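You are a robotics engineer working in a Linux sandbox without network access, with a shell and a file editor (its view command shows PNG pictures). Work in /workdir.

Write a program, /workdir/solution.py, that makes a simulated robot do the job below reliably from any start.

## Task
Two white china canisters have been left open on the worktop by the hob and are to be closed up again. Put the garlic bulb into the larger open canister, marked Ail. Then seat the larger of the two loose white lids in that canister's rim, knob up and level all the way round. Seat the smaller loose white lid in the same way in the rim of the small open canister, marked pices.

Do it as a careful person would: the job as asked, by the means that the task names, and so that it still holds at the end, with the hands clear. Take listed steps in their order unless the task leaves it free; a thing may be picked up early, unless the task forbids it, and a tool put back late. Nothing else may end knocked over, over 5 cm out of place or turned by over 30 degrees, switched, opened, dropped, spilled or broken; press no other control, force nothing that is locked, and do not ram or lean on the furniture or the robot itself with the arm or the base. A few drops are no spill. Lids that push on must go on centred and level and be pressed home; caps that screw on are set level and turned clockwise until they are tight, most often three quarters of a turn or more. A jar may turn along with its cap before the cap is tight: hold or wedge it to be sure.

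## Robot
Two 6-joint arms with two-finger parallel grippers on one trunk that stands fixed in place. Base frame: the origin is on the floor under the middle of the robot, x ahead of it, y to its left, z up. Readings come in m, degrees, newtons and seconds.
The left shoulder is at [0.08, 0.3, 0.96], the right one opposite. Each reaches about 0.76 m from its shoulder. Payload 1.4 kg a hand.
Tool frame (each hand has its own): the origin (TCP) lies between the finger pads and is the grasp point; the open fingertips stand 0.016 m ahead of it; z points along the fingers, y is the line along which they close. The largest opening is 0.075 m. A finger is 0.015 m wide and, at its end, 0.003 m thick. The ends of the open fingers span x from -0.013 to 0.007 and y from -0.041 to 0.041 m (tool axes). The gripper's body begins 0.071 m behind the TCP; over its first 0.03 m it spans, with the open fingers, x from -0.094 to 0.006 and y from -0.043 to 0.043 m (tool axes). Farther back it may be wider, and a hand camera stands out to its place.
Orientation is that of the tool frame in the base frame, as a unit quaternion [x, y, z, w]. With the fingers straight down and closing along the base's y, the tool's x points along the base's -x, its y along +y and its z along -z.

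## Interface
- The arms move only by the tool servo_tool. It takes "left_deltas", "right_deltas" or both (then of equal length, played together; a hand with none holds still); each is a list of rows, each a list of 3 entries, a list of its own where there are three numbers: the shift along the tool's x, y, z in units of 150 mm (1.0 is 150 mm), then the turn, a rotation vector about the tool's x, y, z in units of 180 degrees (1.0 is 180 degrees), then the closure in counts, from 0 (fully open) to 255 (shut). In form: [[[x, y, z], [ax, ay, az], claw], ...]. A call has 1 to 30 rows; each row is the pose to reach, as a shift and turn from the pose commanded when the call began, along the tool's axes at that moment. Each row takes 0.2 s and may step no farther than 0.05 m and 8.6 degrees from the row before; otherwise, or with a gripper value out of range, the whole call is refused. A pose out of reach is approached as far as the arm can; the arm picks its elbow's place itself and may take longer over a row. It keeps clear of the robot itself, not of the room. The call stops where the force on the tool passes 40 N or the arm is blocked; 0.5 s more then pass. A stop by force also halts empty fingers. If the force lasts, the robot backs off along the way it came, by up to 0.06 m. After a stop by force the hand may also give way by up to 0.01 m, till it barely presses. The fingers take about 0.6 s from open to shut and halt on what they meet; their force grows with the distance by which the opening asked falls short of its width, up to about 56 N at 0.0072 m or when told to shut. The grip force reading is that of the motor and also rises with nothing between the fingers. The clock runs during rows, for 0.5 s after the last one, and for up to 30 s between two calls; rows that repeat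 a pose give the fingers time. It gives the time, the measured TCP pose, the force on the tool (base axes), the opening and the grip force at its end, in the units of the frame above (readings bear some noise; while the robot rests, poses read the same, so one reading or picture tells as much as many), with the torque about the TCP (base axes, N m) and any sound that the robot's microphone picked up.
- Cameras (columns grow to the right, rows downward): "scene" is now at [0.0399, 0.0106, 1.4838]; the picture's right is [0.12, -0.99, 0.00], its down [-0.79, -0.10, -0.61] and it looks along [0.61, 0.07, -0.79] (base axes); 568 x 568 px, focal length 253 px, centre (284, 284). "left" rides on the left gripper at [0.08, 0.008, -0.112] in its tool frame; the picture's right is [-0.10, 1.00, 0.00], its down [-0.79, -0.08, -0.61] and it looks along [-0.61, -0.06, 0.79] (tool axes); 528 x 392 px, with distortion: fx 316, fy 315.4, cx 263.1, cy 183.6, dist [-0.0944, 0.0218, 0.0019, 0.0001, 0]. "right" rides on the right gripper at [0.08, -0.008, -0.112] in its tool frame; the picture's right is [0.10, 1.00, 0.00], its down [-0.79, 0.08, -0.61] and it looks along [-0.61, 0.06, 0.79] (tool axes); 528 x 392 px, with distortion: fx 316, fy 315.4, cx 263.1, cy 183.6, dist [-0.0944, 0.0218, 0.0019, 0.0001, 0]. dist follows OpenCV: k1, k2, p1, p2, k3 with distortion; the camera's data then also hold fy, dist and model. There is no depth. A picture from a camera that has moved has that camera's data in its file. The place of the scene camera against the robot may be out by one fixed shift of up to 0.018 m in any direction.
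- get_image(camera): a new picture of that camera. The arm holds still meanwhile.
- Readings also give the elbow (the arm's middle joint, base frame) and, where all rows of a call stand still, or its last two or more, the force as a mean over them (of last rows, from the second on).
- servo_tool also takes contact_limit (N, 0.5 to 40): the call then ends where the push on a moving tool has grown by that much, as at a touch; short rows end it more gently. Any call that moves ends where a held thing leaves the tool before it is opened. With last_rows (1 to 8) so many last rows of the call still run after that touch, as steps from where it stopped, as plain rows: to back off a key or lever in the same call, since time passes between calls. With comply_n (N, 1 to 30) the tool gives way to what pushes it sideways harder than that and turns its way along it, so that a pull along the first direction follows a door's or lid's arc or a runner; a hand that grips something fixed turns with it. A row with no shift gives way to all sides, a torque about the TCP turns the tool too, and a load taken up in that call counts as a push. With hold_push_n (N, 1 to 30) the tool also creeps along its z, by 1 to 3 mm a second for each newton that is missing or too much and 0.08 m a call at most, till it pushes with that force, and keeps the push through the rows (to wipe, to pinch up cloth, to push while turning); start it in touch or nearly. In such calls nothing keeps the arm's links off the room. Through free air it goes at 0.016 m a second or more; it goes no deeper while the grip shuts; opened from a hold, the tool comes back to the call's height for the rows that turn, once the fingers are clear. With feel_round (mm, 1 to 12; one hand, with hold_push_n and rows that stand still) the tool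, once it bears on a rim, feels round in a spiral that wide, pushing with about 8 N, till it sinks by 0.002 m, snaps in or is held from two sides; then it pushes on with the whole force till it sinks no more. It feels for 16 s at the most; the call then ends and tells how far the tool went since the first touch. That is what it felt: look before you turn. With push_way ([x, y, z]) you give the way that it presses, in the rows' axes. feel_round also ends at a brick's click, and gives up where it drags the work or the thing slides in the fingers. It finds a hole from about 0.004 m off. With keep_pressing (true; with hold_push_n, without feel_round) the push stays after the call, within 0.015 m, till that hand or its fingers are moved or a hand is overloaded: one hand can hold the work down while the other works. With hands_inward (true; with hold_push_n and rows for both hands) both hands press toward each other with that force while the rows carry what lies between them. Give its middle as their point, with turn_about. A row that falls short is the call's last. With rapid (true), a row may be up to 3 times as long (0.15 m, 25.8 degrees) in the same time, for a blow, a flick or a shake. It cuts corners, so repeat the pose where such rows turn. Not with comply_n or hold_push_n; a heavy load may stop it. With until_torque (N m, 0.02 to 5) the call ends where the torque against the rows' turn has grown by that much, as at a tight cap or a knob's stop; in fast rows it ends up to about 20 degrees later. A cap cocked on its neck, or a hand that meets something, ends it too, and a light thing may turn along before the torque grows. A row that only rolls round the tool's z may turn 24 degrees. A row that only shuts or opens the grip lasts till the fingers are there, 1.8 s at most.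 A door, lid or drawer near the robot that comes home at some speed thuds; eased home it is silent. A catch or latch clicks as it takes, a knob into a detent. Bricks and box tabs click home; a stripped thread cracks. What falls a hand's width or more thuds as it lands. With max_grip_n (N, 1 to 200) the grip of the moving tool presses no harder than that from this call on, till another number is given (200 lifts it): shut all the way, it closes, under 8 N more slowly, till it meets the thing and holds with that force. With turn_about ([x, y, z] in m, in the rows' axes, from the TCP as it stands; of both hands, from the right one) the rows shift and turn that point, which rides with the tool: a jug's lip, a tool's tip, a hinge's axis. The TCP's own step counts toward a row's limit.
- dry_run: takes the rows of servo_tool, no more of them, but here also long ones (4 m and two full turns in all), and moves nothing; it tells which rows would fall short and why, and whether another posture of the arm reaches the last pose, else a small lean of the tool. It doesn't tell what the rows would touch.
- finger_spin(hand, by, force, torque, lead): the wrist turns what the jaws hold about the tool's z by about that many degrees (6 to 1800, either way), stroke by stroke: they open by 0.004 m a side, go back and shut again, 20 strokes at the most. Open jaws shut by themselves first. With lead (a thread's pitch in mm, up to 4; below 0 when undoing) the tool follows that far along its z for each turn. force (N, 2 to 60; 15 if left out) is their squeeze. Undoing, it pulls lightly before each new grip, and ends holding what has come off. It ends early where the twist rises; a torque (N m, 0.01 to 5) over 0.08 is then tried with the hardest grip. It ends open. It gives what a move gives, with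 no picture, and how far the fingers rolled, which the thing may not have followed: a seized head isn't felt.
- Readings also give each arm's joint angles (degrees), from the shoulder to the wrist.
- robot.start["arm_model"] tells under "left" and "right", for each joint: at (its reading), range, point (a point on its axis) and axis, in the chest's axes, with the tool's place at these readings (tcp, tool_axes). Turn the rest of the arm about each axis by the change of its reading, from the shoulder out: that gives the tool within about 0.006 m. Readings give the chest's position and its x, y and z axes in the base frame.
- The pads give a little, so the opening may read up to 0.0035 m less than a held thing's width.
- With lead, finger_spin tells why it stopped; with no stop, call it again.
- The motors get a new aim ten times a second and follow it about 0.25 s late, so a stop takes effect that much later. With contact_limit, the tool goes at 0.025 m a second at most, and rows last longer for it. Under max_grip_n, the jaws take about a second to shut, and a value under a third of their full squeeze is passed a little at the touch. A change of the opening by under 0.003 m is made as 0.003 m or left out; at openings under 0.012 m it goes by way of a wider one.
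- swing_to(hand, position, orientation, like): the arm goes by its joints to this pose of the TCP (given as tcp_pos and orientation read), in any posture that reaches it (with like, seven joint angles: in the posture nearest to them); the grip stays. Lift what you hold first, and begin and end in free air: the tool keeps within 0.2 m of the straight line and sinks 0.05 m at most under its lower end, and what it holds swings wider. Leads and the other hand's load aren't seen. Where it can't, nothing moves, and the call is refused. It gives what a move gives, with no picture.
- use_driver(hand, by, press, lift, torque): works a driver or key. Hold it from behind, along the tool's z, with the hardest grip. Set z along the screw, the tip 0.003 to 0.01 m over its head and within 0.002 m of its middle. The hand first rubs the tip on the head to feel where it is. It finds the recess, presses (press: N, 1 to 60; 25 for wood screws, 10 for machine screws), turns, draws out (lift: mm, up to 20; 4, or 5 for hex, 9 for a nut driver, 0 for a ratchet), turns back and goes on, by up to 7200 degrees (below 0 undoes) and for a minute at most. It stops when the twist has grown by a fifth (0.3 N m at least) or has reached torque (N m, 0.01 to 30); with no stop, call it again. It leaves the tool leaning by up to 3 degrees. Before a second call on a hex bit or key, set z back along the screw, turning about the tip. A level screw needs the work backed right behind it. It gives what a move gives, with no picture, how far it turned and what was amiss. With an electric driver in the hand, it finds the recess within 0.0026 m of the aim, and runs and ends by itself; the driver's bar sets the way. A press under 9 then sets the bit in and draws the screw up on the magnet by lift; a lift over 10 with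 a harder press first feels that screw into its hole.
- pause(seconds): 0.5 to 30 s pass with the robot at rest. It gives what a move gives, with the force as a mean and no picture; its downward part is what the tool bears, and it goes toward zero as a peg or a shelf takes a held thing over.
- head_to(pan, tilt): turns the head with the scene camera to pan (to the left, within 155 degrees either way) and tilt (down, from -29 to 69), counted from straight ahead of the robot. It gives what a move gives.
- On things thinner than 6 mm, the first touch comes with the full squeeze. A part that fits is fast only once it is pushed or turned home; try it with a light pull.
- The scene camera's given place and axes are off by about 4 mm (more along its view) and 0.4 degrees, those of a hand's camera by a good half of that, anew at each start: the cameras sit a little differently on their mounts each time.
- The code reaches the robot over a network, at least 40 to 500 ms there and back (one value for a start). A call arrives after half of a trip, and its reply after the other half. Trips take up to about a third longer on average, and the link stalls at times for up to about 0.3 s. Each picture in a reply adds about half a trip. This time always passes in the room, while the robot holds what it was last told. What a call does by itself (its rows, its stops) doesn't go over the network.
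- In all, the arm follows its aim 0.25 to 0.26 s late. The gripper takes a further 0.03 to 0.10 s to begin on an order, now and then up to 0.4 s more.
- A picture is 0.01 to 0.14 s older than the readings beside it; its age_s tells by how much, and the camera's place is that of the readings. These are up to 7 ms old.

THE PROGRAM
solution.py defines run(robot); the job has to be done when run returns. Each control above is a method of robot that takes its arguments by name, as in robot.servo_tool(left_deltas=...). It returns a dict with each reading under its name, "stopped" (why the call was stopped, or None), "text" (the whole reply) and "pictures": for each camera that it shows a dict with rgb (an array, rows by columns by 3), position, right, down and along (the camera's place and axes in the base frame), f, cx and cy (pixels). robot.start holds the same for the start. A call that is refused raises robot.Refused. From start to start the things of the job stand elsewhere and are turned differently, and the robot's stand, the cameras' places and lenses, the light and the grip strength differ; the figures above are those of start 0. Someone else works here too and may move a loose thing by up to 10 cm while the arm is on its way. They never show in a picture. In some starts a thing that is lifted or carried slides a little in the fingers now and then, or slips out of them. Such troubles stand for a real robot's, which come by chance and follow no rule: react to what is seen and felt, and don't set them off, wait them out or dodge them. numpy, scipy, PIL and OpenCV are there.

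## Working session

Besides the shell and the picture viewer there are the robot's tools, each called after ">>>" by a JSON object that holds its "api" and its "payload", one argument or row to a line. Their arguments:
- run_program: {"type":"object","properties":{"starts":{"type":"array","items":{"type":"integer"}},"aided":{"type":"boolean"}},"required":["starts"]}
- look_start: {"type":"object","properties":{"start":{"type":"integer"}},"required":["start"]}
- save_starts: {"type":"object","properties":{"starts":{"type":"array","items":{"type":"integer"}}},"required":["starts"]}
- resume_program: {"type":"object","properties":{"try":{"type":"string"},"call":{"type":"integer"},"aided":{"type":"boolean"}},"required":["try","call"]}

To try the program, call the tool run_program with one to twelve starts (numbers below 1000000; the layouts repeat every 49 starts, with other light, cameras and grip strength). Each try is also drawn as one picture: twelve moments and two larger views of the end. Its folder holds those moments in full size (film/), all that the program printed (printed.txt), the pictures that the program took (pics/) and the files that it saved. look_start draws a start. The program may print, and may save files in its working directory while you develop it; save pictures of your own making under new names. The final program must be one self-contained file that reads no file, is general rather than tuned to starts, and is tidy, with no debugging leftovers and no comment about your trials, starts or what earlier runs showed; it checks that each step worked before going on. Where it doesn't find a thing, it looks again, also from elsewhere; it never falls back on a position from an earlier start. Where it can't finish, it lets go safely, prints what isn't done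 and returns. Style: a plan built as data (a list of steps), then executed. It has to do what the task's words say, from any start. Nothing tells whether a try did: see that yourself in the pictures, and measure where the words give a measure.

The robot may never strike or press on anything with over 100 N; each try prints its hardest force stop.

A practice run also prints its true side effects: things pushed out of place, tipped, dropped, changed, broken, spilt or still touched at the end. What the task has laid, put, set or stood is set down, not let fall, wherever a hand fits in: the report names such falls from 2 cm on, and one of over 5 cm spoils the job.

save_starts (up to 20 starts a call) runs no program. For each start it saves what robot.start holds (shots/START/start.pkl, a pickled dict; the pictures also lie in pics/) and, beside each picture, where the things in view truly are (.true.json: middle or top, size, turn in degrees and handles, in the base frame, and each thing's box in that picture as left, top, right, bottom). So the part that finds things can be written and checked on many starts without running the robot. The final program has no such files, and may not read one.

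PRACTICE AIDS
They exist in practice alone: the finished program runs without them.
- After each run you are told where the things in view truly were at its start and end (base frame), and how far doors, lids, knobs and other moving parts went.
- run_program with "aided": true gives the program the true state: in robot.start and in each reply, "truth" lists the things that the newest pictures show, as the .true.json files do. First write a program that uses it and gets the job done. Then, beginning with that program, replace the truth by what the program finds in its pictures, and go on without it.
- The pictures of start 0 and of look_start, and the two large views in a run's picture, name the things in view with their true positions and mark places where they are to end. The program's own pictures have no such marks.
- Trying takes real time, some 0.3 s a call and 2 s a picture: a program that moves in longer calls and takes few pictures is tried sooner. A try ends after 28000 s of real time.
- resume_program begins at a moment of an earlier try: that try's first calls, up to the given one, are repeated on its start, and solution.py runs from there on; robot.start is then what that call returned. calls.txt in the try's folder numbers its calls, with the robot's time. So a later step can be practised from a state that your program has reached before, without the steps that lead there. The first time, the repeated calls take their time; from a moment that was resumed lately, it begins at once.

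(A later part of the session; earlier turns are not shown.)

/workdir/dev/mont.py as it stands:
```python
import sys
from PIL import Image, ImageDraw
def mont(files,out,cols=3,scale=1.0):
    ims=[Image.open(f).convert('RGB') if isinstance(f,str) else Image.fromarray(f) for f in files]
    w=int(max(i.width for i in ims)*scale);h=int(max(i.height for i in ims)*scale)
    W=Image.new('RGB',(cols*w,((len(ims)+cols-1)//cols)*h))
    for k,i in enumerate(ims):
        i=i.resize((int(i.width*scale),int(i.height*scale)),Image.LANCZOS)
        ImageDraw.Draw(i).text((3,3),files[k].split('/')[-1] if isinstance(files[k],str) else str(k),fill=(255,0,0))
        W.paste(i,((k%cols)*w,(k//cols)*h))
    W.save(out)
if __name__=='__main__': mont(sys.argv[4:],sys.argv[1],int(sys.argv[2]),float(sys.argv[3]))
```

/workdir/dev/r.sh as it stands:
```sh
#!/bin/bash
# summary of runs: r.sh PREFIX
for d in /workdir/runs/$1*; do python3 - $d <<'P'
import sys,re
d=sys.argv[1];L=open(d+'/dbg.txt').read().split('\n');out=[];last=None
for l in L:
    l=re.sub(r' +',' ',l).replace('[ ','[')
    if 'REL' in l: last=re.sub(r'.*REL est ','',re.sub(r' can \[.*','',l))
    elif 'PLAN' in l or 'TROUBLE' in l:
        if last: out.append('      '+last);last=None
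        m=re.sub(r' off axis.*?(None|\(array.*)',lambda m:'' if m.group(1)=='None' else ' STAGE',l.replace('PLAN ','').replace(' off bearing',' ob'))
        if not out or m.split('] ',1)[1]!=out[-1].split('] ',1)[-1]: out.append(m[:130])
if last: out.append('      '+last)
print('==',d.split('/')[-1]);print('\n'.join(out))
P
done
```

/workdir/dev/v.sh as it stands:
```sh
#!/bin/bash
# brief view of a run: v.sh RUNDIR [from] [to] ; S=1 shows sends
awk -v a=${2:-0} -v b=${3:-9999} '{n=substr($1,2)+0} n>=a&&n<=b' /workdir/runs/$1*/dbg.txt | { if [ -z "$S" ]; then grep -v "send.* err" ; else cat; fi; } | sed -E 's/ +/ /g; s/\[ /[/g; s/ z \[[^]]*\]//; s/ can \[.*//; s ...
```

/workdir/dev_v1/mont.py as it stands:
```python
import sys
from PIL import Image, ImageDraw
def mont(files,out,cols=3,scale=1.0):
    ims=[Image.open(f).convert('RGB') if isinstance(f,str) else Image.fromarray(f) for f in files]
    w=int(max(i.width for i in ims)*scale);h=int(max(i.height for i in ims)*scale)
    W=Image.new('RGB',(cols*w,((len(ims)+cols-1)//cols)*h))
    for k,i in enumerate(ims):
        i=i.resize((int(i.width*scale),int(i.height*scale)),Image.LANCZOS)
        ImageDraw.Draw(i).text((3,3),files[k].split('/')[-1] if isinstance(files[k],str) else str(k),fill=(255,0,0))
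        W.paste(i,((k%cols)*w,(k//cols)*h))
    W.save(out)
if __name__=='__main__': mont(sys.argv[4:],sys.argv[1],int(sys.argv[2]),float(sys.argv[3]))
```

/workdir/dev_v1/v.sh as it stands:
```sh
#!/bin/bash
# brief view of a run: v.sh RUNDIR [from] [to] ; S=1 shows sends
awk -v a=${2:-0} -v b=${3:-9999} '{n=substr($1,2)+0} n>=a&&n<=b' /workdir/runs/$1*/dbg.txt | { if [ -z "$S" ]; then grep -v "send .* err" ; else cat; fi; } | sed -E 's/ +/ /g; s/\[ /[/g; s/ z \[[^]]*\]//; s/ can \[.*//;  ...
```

>>> {"api": "run_program", "payload": {
  "starts": [42,47,48,54,57,51,64,73,76,83,88,116],
  "aided": true
}}

```text
start 42: the program ran to its end; ended at 318 s after 123 calls; force stops 0; side effects: none; picture: runs/030_start42/film.png
truly, at the start (base frame, m): garlic bulb middle [0.603, 0.32, 0.926], turned 143.0 degrees; garlic canister middle [0.73, -0.064, 0.955], turned -61.0 degrees; garlic canister lid middle [0.435, 0.03, 0.918], turned 106.0 degrees; spice canister lid middle [0.527, 0.158, 0.918], turned -37.0 degrees; spice canister middle [0.626, 0.096, 0.944], turned -139.0 degrees; dishwasher program dial middle [0.53, -0.102, 0.777], turned to 0.0 degrees (shut 0.0, open 240.0); dishwasher power button middle [0.494, -0.053, 0.771], slid to -0.0 (shut 0.0, open 0.002)
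truly, at the end (base frame, m): garlic canister middle [0.73, -0.064, 0.955], turned -61.0 degrees; garlic canister lid middle [0.73, -0.064, 1.022], turned 118.0 degrees; spice canister lid middle [0.626, 0.096, 1.0], turned -45.0 degrees; spice canister middle [0.626, 0.096, 0.944], turned -139.0 degrees
truly, parts that move: dishwasher program dial turns from 0 (shut) to 240 (open) degrees: 0 at the start, 0 to 0 on the way, 0 at the end; dishwasher power button slides from 0 (shut) to 2 (open) mm: -0 at the start, -0 to -0 on the way, -0 at the end; dishwasher start button slides from 0 (shut) to 2 (open) mm: -0 at the start, -0 to -0 on the way, -0 at the end
seat the small lid on the small canister: the left hand doesn't see the small lid where it was

start 47: the program ran to its end; ended at 239 s after 100 calls; force stops 0; side effects: none; picture: runs/030_start47/film.png
truly, at the start (base frame, m): garlic bulb middle [0.53, 0.313, 0.926], turned -36.0 degrees; garlic canister middle [0.588, -0.107, 0.955], turned 124.0 degrees; garlic canister lid middle [0.457, -0.023, 0.918], turned -49.0 degrees; spice canister lid middle [0.319, 0.114, 0.918], turned -75.0 degrees; spice canister middle [0.648, 0.144, 0.944], turned 113.0 degrees; dishwasher program dial middle [0.459, -0.102, 0.777], turned to 0.0 degrees (shut 0.0, open 240.0); dishwasher power button middle [0.423, -0.053, 0.771], slid to -0.0 (shut 0.0, open 0.002); salt canister middle [0.756, -0.163, 0.955], turned -135.0 degrees; salt canister lid middle [0.756, -0.163, 1.022], turned -135.0 degrees
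truly, at the end (base frame, m): garlic canister middle [0.588, -0.107, 0.955], turned 124.0 degrees; garlic canister lid middle [0.587, -0.106, 1.022], turned -52.0 degrees; spice canister lid middle [0.649, 0.143, 1.0], turned -70.0 degrees; spice canister middle [0.648, 0.144, 0.944], turned 113.0 degrees; dishwasher program dial middle [0.459, -0.102, 0.777], turned to 0.0 degrees (shut 0.0, open 240.0)
truly, parts that move: dishwasher program dial turns from 0 (shut) to 240 (open) degrees: 0 at the start, 0 to 0 on the way, 0 at the end; dishwasher power button slides from 0 (shut) to 2 (open) mm: -0 at the start, -0 to -0 on the way, -0 at the end; dishwasher start button slides from 0 (shut) to 2 (open) mm: -0 at the start, -0 to -0 on the way, -0 at the end
seat the large lid on the large canister: the right hand doesn't see the large lid where it was

start 48: the program ran to its end; ended at 211 s after 92 calls; force stops 0; side effects: none; picture: runs/030_start48/film.png
truly, at the start (base frame, m): garlic bulb middle [0.566, 0.25, 0.926], turned -84.0 degrees; garlic canister middle [0.672, -0.083, 0.955], turned -72.0 degrees; garlic canister lid middle [0.487, -0.029, 0.918], turned 138.0 degrees; spice canister lid middle [0.443, 0.095, 0.918], turned 91.0 degrees; spice canister middle [0.628, 0.088, 0.944], turned -32.0 degrees; dishwasher program dial middle [0.53, -0.102, 0.777], turned to 0.0 degrees (shut 0.0, open 240.0); dishwasher power button middle [0.494, -0.053, 0.771], slid to -0.0 (shut 0.0, open 0.002); salt canister middle [0.819, -0.171, 0.955], turned -135.0 degrees
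truly, at the end (base frame, m): garlic canister middle [0.673, -0.083, 0.955], turned -72.0 degrees; garlic canister lid middle [0.673, -0.083, 1.022], turned 108.0 degrees; spice canister lid middle [0.625, 0.09, 1.0], turned 58.0 degrees; spice canister middle [0.628, 0.088, 0.944], turned -32.0 degrees
truly, parts that move: dishwasher program dial turns from 0 (shut) to 240 (open) degrees: 0 at the start, 0 to 0 on the way, 0 at the end; dishwasher power button slides from 0 (shut) to 2 (open) mm: -0 at the start, -0 to -0 on the way, -0 at the end; dishwasher start button slides from 0 (shut) to 2 (open) mm: -0 at the start, -0 to -0 on the way, -0 at the end

start 54: the program ran to its end; ended at 277 s after 117 calls; force stops 0; side effects: none; picture: runs/030_start54/film.png
truly, at the start (base frame, m): garlic bulb middle [0.675, 0.147, 0.926], turned -4.0 degrees; garlic canister middle [0.78, -0.252, 0.955], turned 12.0 degrees; garlic canister lid middle [0.573, -0.053, 0.918], turned -140.0 degrees; spice canister lid middle [0.51, 0.128, 0.918], turned 40.0 degrees; spice canister middle [0.679, 0.004, 0.944], turned 108.0 degrees; dishwasher program dial middle [0.53, -0.102, 0.777], turned to 0.0 degrees (shut 0.0, open 240.0); dishwasher power button middle [0.494, -0.053, 0.771], slid to -0.0 (shut 0.0, open 0.002); dishwasher start button middle [0.734, -0.294, 0.771], slid to -0.0 (shut 0.0, open 0.002)
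truly, at the end (base frame, m): garlic bulb middle [0.783, -0.255, 0.93], turned -54.0 degrees; garlic canister middle [0.78, -0.252, 0.955], turned 12.0 degrees; garlic canister lid middle [0.779, -0.254, 1.022], turned -166.0 degrees; spice canister lid middle [0.679, 0.003, 1.0], turned 18.0 degrees; spice canister middle [0.679, 0.004, 0.944], turned 108.0 degrees
truly, parts that move: dishwasher program dial turns from 0 (shut) to 240 (open) degrees: 0 at the start, 0 to 0 on the way, 0 at the end; dishwasher power button slides from 0 (shut) to 2 (open) mm: -0 at the start, -0 to -0 on the way, -0 at the end; dishwasher start button slides from 0 (shut) to 2 (open) mm: -0 at the start, -0 to -0 on the way, -0 at the end

start 57: the program ran to its end; ended at 283 s after 116 calls; force stops 0; side effects: none; picture: runs/030_start57/film.png
truly, at the start (base frame, m): garlic bulb middle [0.768, 0.202, 0.926], turned -117.0 degrees; garlic canister middle [0.655, -0.186, 0.955], turned -128.0 degrees; garlic canister lid middle [0.547, -0.086, 0.918], turned 100.0 degrees; spice canister lid middle [0.612, 0.077, 0.918], turned -30.0 degrees; spice canister middle [0.735, 0.016, 0.944], turned 123.0 degrees; dishwasher program dial middle [0.601, -0.243, 0.777], turned to 0.0 degrees (shut 0.0, open 240.0)
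truly, at the end (base frame, m): garlic canister middle [0.655, -0.186, 0.955], turned -128.0 degrees; garlic canister lid middle [0.655, -0.186, 1.022], turned 51.0 degrees; spice canister lid middle [0.73, 0.018, 1.0], turned -59.0 degrees; spice canister middle [0.735, 0.016, 0.944], turned 123.0 degrees; dishwasher power button middle [0.565, -0.195, 0.771], slid to -0.0 (shut 0.0, open 0.002)
truly, parts that move: dishwasher program dial turns from 0 (shut) to 240 (open) degrees: 0 at the start, 0 to 0 on the way, 0 at the end; dishwasher power button slides from 0 (shut) to 2 (open) mm: -0 at the start, -0 to -0 on the way, -0 at the end; dishwasher start button slides from 0 (shut) to 2 (open) mm: -0 at the start, -0 to -0 on the way, -0 at the end

start 51: the program ran to its end; ended at 208 s after 108 calls; force stops 0; side effects: none; picture: runs/030_start51/film.png
truly, at the start (base frame, m): garlic bulb middle [0.63, 0.288, 0.926], turned 53.0 degrees; garlic canister middle [0.523, -0.097, 0.955], turned 78.0 degrees; garlic canister lid middle [0.434, 0.024, 0.918], turned 56.0 degrees; spice canister lid middle [0.352, 0.124, 0.918], turned 113.0 degrees; spice canister middle [0.52, 0.136, 0.944], turned 179.0 degrees; dishwasher program dial middle [0.459, -0.102, 0.777], turned to 0.0 degrees (shut 0.0, open 240.0); dishwasher power button middle [0.423, -0.053, 0.771], slid to -0.0 (shut 0.0, open 0.002); dishwasher start button middle [0.664, -0.294, 0.771], slid to -0.0 (shut 0.0, open 0.002); salt canister middle [0.747, -0.069, 0.955], turned -135.0 degrees; salt canister lid middle [0.747, -0.069, 1.022], turned -135.0 degrees
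truly, at the end (base frame, m): garlic canister middle [0.523, -0.097, 0.955], turned 79.0 degrees; garlic canister lid middle [0.521, -0.096, 1.022], turned -12.0 degrees; spice canister lid middle [0.519, 0.137, 1.0], turned 89.0 degrees; spice canister middle [0.52, 0.136, 0.944], turned 179.0 degrees; dishwasher program dial middle [0.459, -0.102, 0.777], turned to 0.0 degrees (shut 0.0, open 240.0)
truly, parts that move: dishwasher program dial turns from 0 (shut) to 240 (open) degrees: 0 at the start, 0 to 0 on the way, 0 at the end; dishwasher power button slides from 0 (shut) to 2 (open) mm: -0 at the start, -0 to -0 on the way, -0 at the end; dishwasher start button slides from 0 (shut) to 2 (open) mm: -0 at the start, -0 to -0 on the way, -0 at the end
seat the large lid on the large canister: the right hand doesn't see the large lid where it was

start 64: the program ran to its end; ended at 278 s after 125 calls; force stops 0; side effects: none; picture: runs/030_start64/film.png
truly, at the start (base frame, m): garlic bulb middle [0.669, 0.086, 0.926], turned -113.0 degrees; garlic canister middle [0.505, -0.148, 0.955], turned -87.0 degrees; garlic canister lid middle [0.539, 0.007, 0.918], turned 84.0 degrees; spice canister lid middle [0.41, 0.143, 0.918], turned 159.0 degrees; spice canister middle [0.648, -0.024, 0.944], turned 1.0 degrees; dishwasher start button middle [0.362, -0.377, 0.771], slid to -0.0 (shut 0.0, open 0.002); salt canister middle [0.58, -0.315, 0.955], turned -180.0 degrees; dishwasher program dial middle [0.353, -0.097, 0.777], turned to 0.0 degrees (shut 0.0, open 240.0); salt canister lid middle [0.58, -0.315, 1.022], turned -180.0 degrees; bottle of white wine middle [0.714, -0.355, 1.035], turned 161.0 degrees
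truly, at the end (base frame, m): garlic bulb middle [0.503, -0.147, 0.93], turned -126.0 degrees; garlic canister middle [0.505, -0.148, 0.955], turned -87.0 degrees; garlic canister lid middle [0.506, -0.148, 1.022], turned 93.0 degrees; spice canister lid middle [0.646, -0.022, 1.0], turned 91.0 degrees; spice canister middle [0.648, -0.024, 0.944], turned 1.0 degrees; salt canister lid middle [0.58, -0.315, 1.022], turned -180.0 degrees; salt canister middle [0.58, -0.315, 0.955], turned -180.0 degrees; bottle of white wine middle [0.714, -0.355, 1.035], turned 161.0 degrees; dishwasher program dial middle [0.353, -0.097, 0.777], turned to 0.0 degrees (shut 0.0, open 240.0); bottle of apple juice middle [0.715, -0.177, 1.0], turned 151.0 degrees
truly, parts that move: dishwasher start button slides from 0 (shut) to 2 (open) mm: -0 at the start, -0 to -0 on the way, -0 at the end; dishwasher program dial turns from 0 (shut) to 240 (open) degrees: 0 at the start, 0 to 0 on the way, 0 at the end
seat the large lid on the large canister: the right hand doesn't see the large lid where it was
seat the small lid on the small canister: the small lid slipped out of the right hand
seat the small lid on the small canister: the small lid slipped out of the right hand

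start 73: the program ran to its end; ended at 438 s after 178 calls; force stops 0; side effects: none; picture: runs/030_start73/film.png
truly, at the start (base frame, m): garlic bulb middle [0.71, 0.288, 0.926], turned -54.0 degrees; garlic canister middle [0.72, -0.076, 0.955], turned 41.0 degrees; garlic canister lid middle [0.495, 0.034, 0.918], turned -166.0 degrees; spice canister lid middle [0.555, 0.169, 0.918], turned 11.0 degrees; spice canister middle [0.738, 0.095, 0.944], turned -53.0 degrees; dishwasher program dial middle [0.53, -0.102, 0.777], turned to 0.0 degrees (shut 0.0, open 240.0); dishwasher power button middle [0.494, -0.053, 0.771], slid to -0.0 (shut 0.0, open 0.002); dishwasher start button middle [0.734, -0.294, 0.771], slid to -0.0 (shut 0.0, open 0.002)
truly, at the end (base frame, m): garlic canister middle [0.72, -0.077, 0.955], turned 41.0 degrees; garlic canister lid middle [0.726, -0.072, 1.022], turned 131.0 degrees; spice canister lid middle [0.733, 0.096, 1.0], turned 37.0 degrees; spice canister middle [0.738, 0.095, 0.944], turned -53.0 degrees
truly, parts that move: dishwasher program dial turns from 0 (shut) to 240 (open) degrees: 0 at the start, 0 to 0 on the way, 0 at the end; dishwasher power button slides from 0 (shut) to 2 (open) mm: -0 at the start, -0 to -0 on the way, -0 at the end; dishwasher start button slides from 0 (shut) to 2 (open) mm: -0 at the start, -0 to -0 on the way, -0 at the end
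put the garlic into the large canister: the garlic didn't get into the mouth of the large canister
put the garlic into the large canister: the garlic didn't get into the mouth of the large canister
put the garlic into the large canister: the garlic didn't get into the mouth of the large canister
seat the small lid on the small canister: the small lid isn't seated true

start 76: the program ran to its end; ended at 383 s after 155 calls; force stops 0; side effects: none; picture: runs/030_start76/film.png
truly, at the start (base frame, m): garlic bulb middle [0.758, 0.106, 0.926], turned 149.0 degrees; garlic canister middle [0.605, -0.164, 0.955], turned -170.0 degrees; garlic canister lid middle [0.524, 0.105, 0.918], turned 174.0 degrees; spice canister lid middle [0.538, 0.209, 0.918], turned 170.0 degrees; spice canister middle [0.734, -0.027, 0.944], turned -163.0 degrees; dishwasher start button middle [0.512, -0.327, 0.771], slid to -0.0 (shut 0.0, open 0.002); salt canister middle [0.673, -0.3, 0.955], turned -180.0 degrees; dishwasher program dial middle [0.503, -0.047, 0.777], turned to 0.0 degrees (shut 0.0, open 240.0); salt canister lid middle [0.673, -0.3, 1.022], turned -180.0 degrees; dishwasher power button middle [0.512, 0.013, 0.771], slid to -0.0 (shut 0.0, open 0.002); bottle of white wine middle [0.807, -0.34, 1.035], turned 161.0 degrees; bottle of apple juice middle [0.808, -0.162, 1.0], turned 151.0 degrees
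truly, at the end (base frame, m): garlic canister middle [0.605, -0.164, 0.955], turned -170.0 degrees; garlic canister lid middle [0.605, -0.164, 1.022], turned -169.0 degrees; spice canister lid middle [0.732, -0.024, 1.0], turned 112.0 degrees; spice canister middle [0.734, -0.027, 0.944], turned -163.0 degrees; salt canister lid middle [0.673, -0.3, 1.022], turned -180.0 degrees; salt canister middle [0.673, -0.3, 0.955], turned -180.0 degrees; dishwasher start button middle [0.512, -0.327, 0.771], slid to -0.0 (shut 0.0, open 0.002)
truly, parts that move: dishwasher start button slides from 0 (shut) to 2 (open) mm: -0 at the start, -0 to -0 on the way, -0 at the end; dishwasher program dial turns from 0 (shut) to 240 (open) degrees: 0 at the start, 0 to 0 on the way, 0 at the end; dishwasher power button slides from 0 (shut) to 2 (open) mm: -0 at the start, -0 to -0 on the way, -0 at the end
seat the small lid on the small canister: the right hand doesn't see the small canister where it was

start 83: the program ran to its end; ended at 372 s after 132 calls; force stops 0; side effects: none; picture: runs/030_start83/film.png
truly, at the start (base frame, m): garlic bulb middle [0.758, 0.056, 0.926], turned 88.0 degrees; garlic canister middle [0.6, -0.193, 0.955], turned -104.0 degrees; garlic canister lid middle [0.475, -0.003, 0.918], turned 23.0 degrees; spice canister lid middle [0.387, 0.156, 0.918], turned 66.0 degrees; spice canister middle [0.625, -0.007, 0.944], turned -143.0 degrees; dishwasher start button middle [0.362, -0.377, 0.771], slid to -0.0 (shut 0.0, open 0.002); dishwasher program dial middle [0.353, -0.097, 0.777], turned to 0.0 degrees (shut 0.0, open 240.0); salt canister middle [0.629, -0.35, 0.955], turned -180.0 degrees; salt canister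 lid middle [0.629, -0.35, 1.022], turned -180.0 degrees
truly, at the end (base frame, m): garlic bulb middle [0.605, -0.198, 0.93], turned 92.0 degrees; garlic canister middle [0.6, -0.193, 0.955], turned -104.0 degrees; garlic canister lid middle [0.598, -0.195, 1.022], turned -14.0 degrees; spice canister lid middle [0.62, -0.011, 1.0], turned 39.0 degrees; spice canister middle [0.622, -0.011, 0.944], turned -141.0 degrees; salt canister lid middle [0.629, -0.35, 1.022], turned -180.0 degrees; salt canister middle [0.629, -0.35, 0.955], turned -180.0 degrees; dishwasher program dial middle [0.353, -0.097, 0.777], turned to 0.0 degrees (shut 0.0, open 240.0)
truly, parts that move: dishwasher start button slides from 0 (shut) to 2 (open) mm: -0 at the start, -0 to -0 on the way, -0 at the end; dishwasher program dial turns from 0 (shut) to 240 (open) degrees: 0 at the start, 0 to 0 on the way, 0 at the end
put the garlic into the large canister: the left hand didn't get hold of the garlic

start 88: the program ran to its end; ended at 342 s after 164 calls; force stops 0; side effects: none; picture: runs/030_start88/film.png
truly, at the start (base frame, m): garlic bulb middle [0.738, 0.221, 0.926], turned 164.0 degrees; garlic canister middle [0.745, -0.042, 0.955], turned -70.0 degrees; garlic canister lid middle [0.521, -0.049, 0.918], turned 83.0 degrees; spice canister lid middle [0.56, 0.124, 0.918], turned -147.0 degrees; spice canister middle [0.705, 0.11, 0.944], turned 52.0 degrees; dishwasher program dial middle [0.601, -0.173, 0.777], turned to 0.0 degrees (shut 0.0, open 240.0)
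truly, at the end (base frame, m): garlic canister middle [0.745, -0.042, 0.955], turned -70.0 degrees; garlic canister lid middle [0.745, -0.042, 1.022], turned 109.0 degrees; spice canister lid middle [0.702, 0.108, 1.0], turned -130.0 degrees; spice canister middle [0.705, 0.11, 0.944], turned 52.0 degrees
truly, parts that move: dishwasher program dial turns from 0 (shut) to 240 (open) degrees: 0 at the start, 0 to 0 on the way, 0 at the end; dishwasher power button slides from 0 (shut) to 2 (open) mm: -0 at the start, -0 to -0 on the way, -0 at the end
seat the large lid on the large canister: the right hand doesn't get into place at the large canister
seat the large lid on the large canister: the large lid isn't seated true

start 116: the program ran to its end; ended at 209 s after 92 calls; force stops 0; side effects: none; picture: runs/030_start116/film.png
truly, at the start (base frame, m): garlic bulb middle [0.49, 0.228, 0.926], turned -153.0 degrees; garlic canister middle [0.574, -0.027, 0.955], turned -68.0 degrees; garlic canister lid middle [0.445, 0.049, 0.918], turned -45.0 degrees; spice canister lid middle [0.383, 0.14, 0.918], turned -179.0 degrees; spice canister middle [0.602, 0.148, 0.944], turned 84.0 degrees; dishwasher program dial middle [0.459, -0.102, 0.777], turned to 0.0 degrees (shut 0.0, open 240.0); dishwasher power button middle [0.423, -0.053, 0.771], slid to -0.0 (shut 0.0, open 0.002); salt canister middle [0.75, -0.071, 0.955], turned -135.0 degrees; salt canister lid middle [0.75, -0.071, 1.022], turned -135.0 degrees
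truly, at the end (base frame, m): garlic canister middle [0.574, -0.027, 0.955], turned -68.0 degrees; garlic canister lid middle [0.573, -0.028, 1.022], turned -69.0 degrees; spice canister lid middle [0.601, 0.149, 1.0], turned 175.0 degrees; spice canister middle [0.602, 0.148, 0.944], turned 84.0 degrees; dishwasher program dial middle [0.459, -0.102, 0.777], turned to 0.0 degrees (shut 0.0, open 240.0)
truly, parts that move: dishwasher program dial turns from 0 (shut) to 240 (open) degrees: 0 at the start, 0 to 0 on the way, 0 at the end; dishwasher power button slides from 0 (shut) to 2 (open) mm: -0 at the start, -0 to -0 on the way, -0 at the end; dishwasher start button slides from 0 (shut) to 2 (open) mm: -0 at the start, -0 to -0 on the way, -0 at the end
seat the large lid on the large canister: the right hand doesn't see the large lid where it was
```

```bash
cd /workdir; dev/r.sh 030_start73; S=1 dev/v.sh 030_start73 19 46 | grep -v "^.*survey" | cut -c1-200
```

```text
== 030_start73
[9 30s] garlic cost 9.9 left grip 2/0 way [-0.9 53. ] ob 0
[25 82s] TROUBLE the garlic didn't get into the mouth of the large canister
[77 226s] large lid cost 10.3 right grip 2/0 way [73. 56.] ob 36
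      [1.9 3.1 -0. ] lean 1.5 dyaw -0 TRUE [6. 5. -0.5] lean 0 dyaw 0
[108 299s] small lid cost 7.8 left grip 2/0 way [-38.9 56. ] ob -24
      [-3.3 5. -0.4] lean 1.2 dyaw -2 TRUE [-2. 4. -0.5] lean 0 dyaw 1
[146 370s] TROUBLE the small lid isn't seated true
[150 380s] small lid cost 5.0 left grip 2/0 way [-16.3 70. ] ob 0
      [-1.3 0.8 -0.4] lean 0.5 dyaw 1 TRUE [-5. 1. -0.5] lean 0 dyaw 0
[19 66s] send left 22 err spare 52 q4 12 F [-4.1 3.2 -1.6] op 54.3 
[19 66s] send-miss left err [-1.6 0.5 -2.3]
[20 66s] look left lc:0.95/0.28 sc:0.76/0.25 sc:0.92/0.52 shift [26.6 1.7 -13.1] tilt 64 s55 LOAD 0.60 0.73 grip [5.8 -0. 2.1] lean 9.9 yaw -28 TRUE [0.6, 0.0, 1.072] yaw -82 tilt 10
[20 66s] PUT [-29.4 88. ] tilt now 64
[21 74s] send left 26 err spare 9 q4 -11 F [2.9 -0.8 1.2] op 54.3 
[21 74s] send-miss left err [0.5 0.6 2.8]
[22 74s] look left shift [23.9 2.5 -18.4] tilt 89 s10 LOAD 0.63 0.73 grip [5.8 -0. 2.1] lean 34.8 yaw -28 TRUE [0.708, -0.07, 1.075] yaw -87 tilt 34
[22 74s] PUT [-29.4 88. ] tilt now 89
[23 78s] send left 9 err spare 7 q4 -11 F [-4.4 2.8 -0.2] op 54.3 
[23 78s] send-miss left err [-0.4 -0. 0.5]
[24 78s] look left lc:0.72/0.08 shift [23.2 3. -17.4] tilt 88 s8 LOAD 0.38 0.73 grip [5.8 -0. 2.1] lean 34.5 yaw -28 TRUE [0.714, -0.074, 1.049] yaw -87 tilt 34
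[25 82s] send left 7 err spare 11 q4 -16 F [7.2 -4. 1.4] op 54.3 
[25 82s] send-miss left err [2.2 -0.8 -10.7]
[25 82s] TROUBLE the garlic didn't get into the mouth of the large canister
[27 90s] send left 36 err spare 19 q4 -16 F [9.4 -5.1 1.4] op 54.3 
[27 90s] send-miss left err [0.6 -0.7 -10.5]
[28 97s] send left 27 err spare 124 q4 66 F [1.2 0.3 2.4] op 54.3 
[28 97s] send-miss left err [-2.1 -1.5 0.1]
[29 97s] PUT [-29.4 88. ] tilt now 35
[30 103s] send left 23 err spare 42 q4 16 F [-5.8 4.5 -3.2] op 54.3 
[30 103s] send-miss left err [0.2 0.5 -2.1]
[31 103s] look left lc:0.97/0.25 sc:0.66/0.15 sc:0.97/0.53 shift [25.8 1.9 -13.5] tilt 63 s44 LOAD 0.57 0.73 grip [5.8 -0. 2.1] lean 9.6 yaw -28 TRUE [0.603, -0.011, 1.077] yaw -82 tilt 9
[31 103s] PUT [-29.4 88. ] tilt now 63
[32 111s] send left 27 err spare 9 q4 -10 F [-0.5 0.5 1.1] op 54.3 
[32 111s] send-miss left err [0.9 0.9 -3.1]
[33 111s] look left lc:0.93/0.05 shift [23.8 0.9 -18.8] tilt 88 s10 LOAD 0.62 0.73 grip [5.8 -0. 2.1] lean 34.0 yaw -28 TRUE [0.707, -0.072, 1.068] yaw -86 tilt 33
[33 111s] PUT [-29.4 88. ] tilt now 88
[34 115s] send left 11 err spare 6 q4 -10 F [-9.7 5.5 -3.1] op 54.3 
[34 115s] send-miss left err [0.9 -0.1 -0.7]
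[35 115s] look left lc:0.66/0.10 shift [22.3 1.4 -18.3] tilt 88 s7 LOAD 0.37 0.84 grip [5.8 -0. 2.1] lean 34.3 yaw -28 TRUE [0.712, -0.074, 1.047] yaw -86 tilt 34
[36 115s] look left lc:0.66/0.10 shift [22.3 1.4 -18.3] tilt 88 s7 LOAD 0.36 0.84 grip [5.8 -0. 2.1] lean 34.3 yaw -28 TRUE [0.712, -0.074, 1.047] yaw -86 tilt 34
[37 115s] look left lc:0.66/0.10 shift [22.3 1.4 -18.3] tilt 88 s7 LOAD 0.35 0.83 grip [5.8 -0. 2.1] lean 34.3 yaw -28 TRUE [0.712, -0.074, 1.047] yaw -86 tilt 34
[38 115s] look left lc:0.64/0.10 shift [22.3 1.5 -18.3] tilt 88 s7 LOAD 0.35 0.84 grip [5.8 -0. 2.1] lean 34.3 yaw -28 TRUE [0.712, -0.074, 1.047] yaw -86 tilt 34
[39 120s] send left 5 err spare 8 q4 -14 F [8.7 -6.7 0.9] op 54.3 
[39 120s] send-miss left err [1.7 -1.1 -10.9]
[39 120s] TROUBLE the garlic didn't get into the mouth of the large canister
[41 128s] send left 33 err spare 17 q4 -14 F [10.8 -6.7 1.5] op 54.3 
[41 128s] send-miss left err [-0.4 -2.1 -10.3]
[43 136s] send left 33 err spare 123 q4 66 F [1.7 -0.9 2.3] op 54.0 
[43 136s] send-miss left err [-4.8 -1.9 -1.6]
[44 136s] PUT [-29.4 88. ] tilt now 35
[45 142s] send left 23 err spare 39 q4 17 F [-4.6 3.2 -2.2] op 54.0 
[45 142s] send-miss left err [0.8 1. -2.2]
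[46 142s] look left lc:0.97/0.27 sc:0.68/0.15 sc:0.91/0.54 shift [26.9 1.5 -13.2] tilt 63 s40 LOAD 0.57 0.73 grip [5.8 -0. 2.1] lean 9.4 yaw -27 TRUE [0.607, -0.009, 1.078] yaw -81 tilt 9
[46 142s] PUT [-29.4 88. ] tilt now 63
```

```bash
cd /workdir; S=1 dev/v.sh 030_start73 86 107 | grep -v "survey\|send-miss\|PUT" | cut -c1-200; ls runs/030_start73/d09* runs/030_start73/d10*
```

```text
[86 246s] look right sc:0.83/0.52 ll:0.85/0.83 sl:0.89/0.19 shift [11.8 -5.6 -0.9] tilt 56 s104 
[87 250s] send right 5 err spare 101 q4 11 F [-2.5 -1.2 0.7] op 16.5 {'max_grip_n': 25}
[88 253s] send right 8 err spare 89 q4 19 F [4.5 1.9 -2.1] op 16.5 
[89 253s] look right sc:0.90/0.52 shift [12.1 -4.7 -1.8] tilt 56 s92 LOAD 0.85 0.80 grip [0.1 -0. 1.8] lean 0.8 yaw 15 TRUE [0.489, 0.031, 0.955] yaw -166 tilt 1
[90 258s] send right 17 err spare 44 q4 34 F [-0.8 0.8 -3.6] op 16.5 
[91 258s] look right lc:0.81/0.38 sc:0.90/0.80 sc:0.94/0.24 shift [14.9 -7.8 1.9] tilt 57 s45 LOAD 0.91 0.80 grip [0.4 0. 1.1] lean 0.9 yaw -48 TRUE [0.583, -0.101, 1.078] yaw 131 tilt 1
[93 268s] send right 35 err spare 5 q4 20 F [-12.8 -3.9 -4.9] op 16.5 
[94 268s] look right lc:0.81/0.06 sc:0.96/0.31 shift [11. -7.7 -1.1] tilt 74 s5 LOAD 0.86 0.80 grip [0.1 -0. 1.8] lean 17.8 yaw -49 TRUE [0.718, -0.071, 1.068] yaw 129 tilt 18
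[94 268s] REL est [-6.7 1.9 46.2] lean 17.8 dyaw 0 TRUE [-2. 6. 45.5] lean 18 dyaw -2
[95 273s] send right 14 err spare 11 q4 15 F [1.3 0.6 -0.7] op 16.5 
[96 274s] send right 3 err spare 10 q4 15 F [4.5 2.1 1. ] op 16.5 
[97 274s] look right lc:0.67/0.09 sc:0.88/0.06 sc:0.95/0.30 shift [10.7 -7.9 -2. ] tilt 75 s10 LOAD 0.86 0.80 grip [0.2 0. 1.8] lean 18.9 yaw -49 TRUE [0.722, -0.074, 1.058] yaw 129 tilt 19
[97 274s] REL est [-3.9 -0.8 35.2] lean 18.9 dyaw 0 TRUE [2. 3. 35.5] lean 19 dyaw -2
[98 278s] send right 10 err spare 17 q4 10 F [7.1 3. 2. ] op 16.5 
[99 279s] send right 2 err spare 16 q4 11 F [4.3 3.1 2. ] op 16.5 
[100 280s] send right 2 err spare 16 q4 11 F [-3.1 -1.1 -1.4] op 22.7 
[101 282s] send right 2 err spare 16 q4 11 F [2.9 1.8 1.1] op 47.5 
[103 290s] send right 34 err spare 42 q4 6 F [8. 2. 2.1] op 47.5 
[104 290s] look right sc:0.95/0.12 ll:0.87/0.44 sc:0.96/0.29 shift [11.3 -9. -1.9] tilt 74 s42 
[104 290s] REL est [-0.3 1. 0.2] lean 0.8 dyaw 1 TRUE [6. 5. -0.5] lean 0 dyaw 0
[105 293s] send right 7 err spare 41 q4 36 F [2.1 1.1 -1.1] op 47.5 
[106 293s] look right lc:0.88/0.22 sc:0.85/1.00 ll:0.92/0.38 sc:0.95/0.48 shift [13.3 -8.7 -2.5] tilt 56 s42 
[106 293s] REL est [1.9 3.1 -0. ] lean 1.5 dyaw -0 TRUE [6. 5. -0.5] lean 0 dyaw 0
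[107 299s] send right 19 err spare 128 q4 69 F [2.5 1.1 2.5] op 74.5 
runs/030_start73/d091_right.jpg
runs/030_start73/d094_right.jpg
runs/030_start73/d097_right.jpg
runs/030_start73/d104_right.jpg
runs/030_start73/d106_right.jpg
```

```bash
cd /workdir; R=runs/030_start73; python3 dev/mont.py /tmp/m.png 2 0.8 $R/d091_right.jpg $R/d097_right.jpg $R/d104_right.jpg $R/d106_right.jpg
```

```text
(no output)
```

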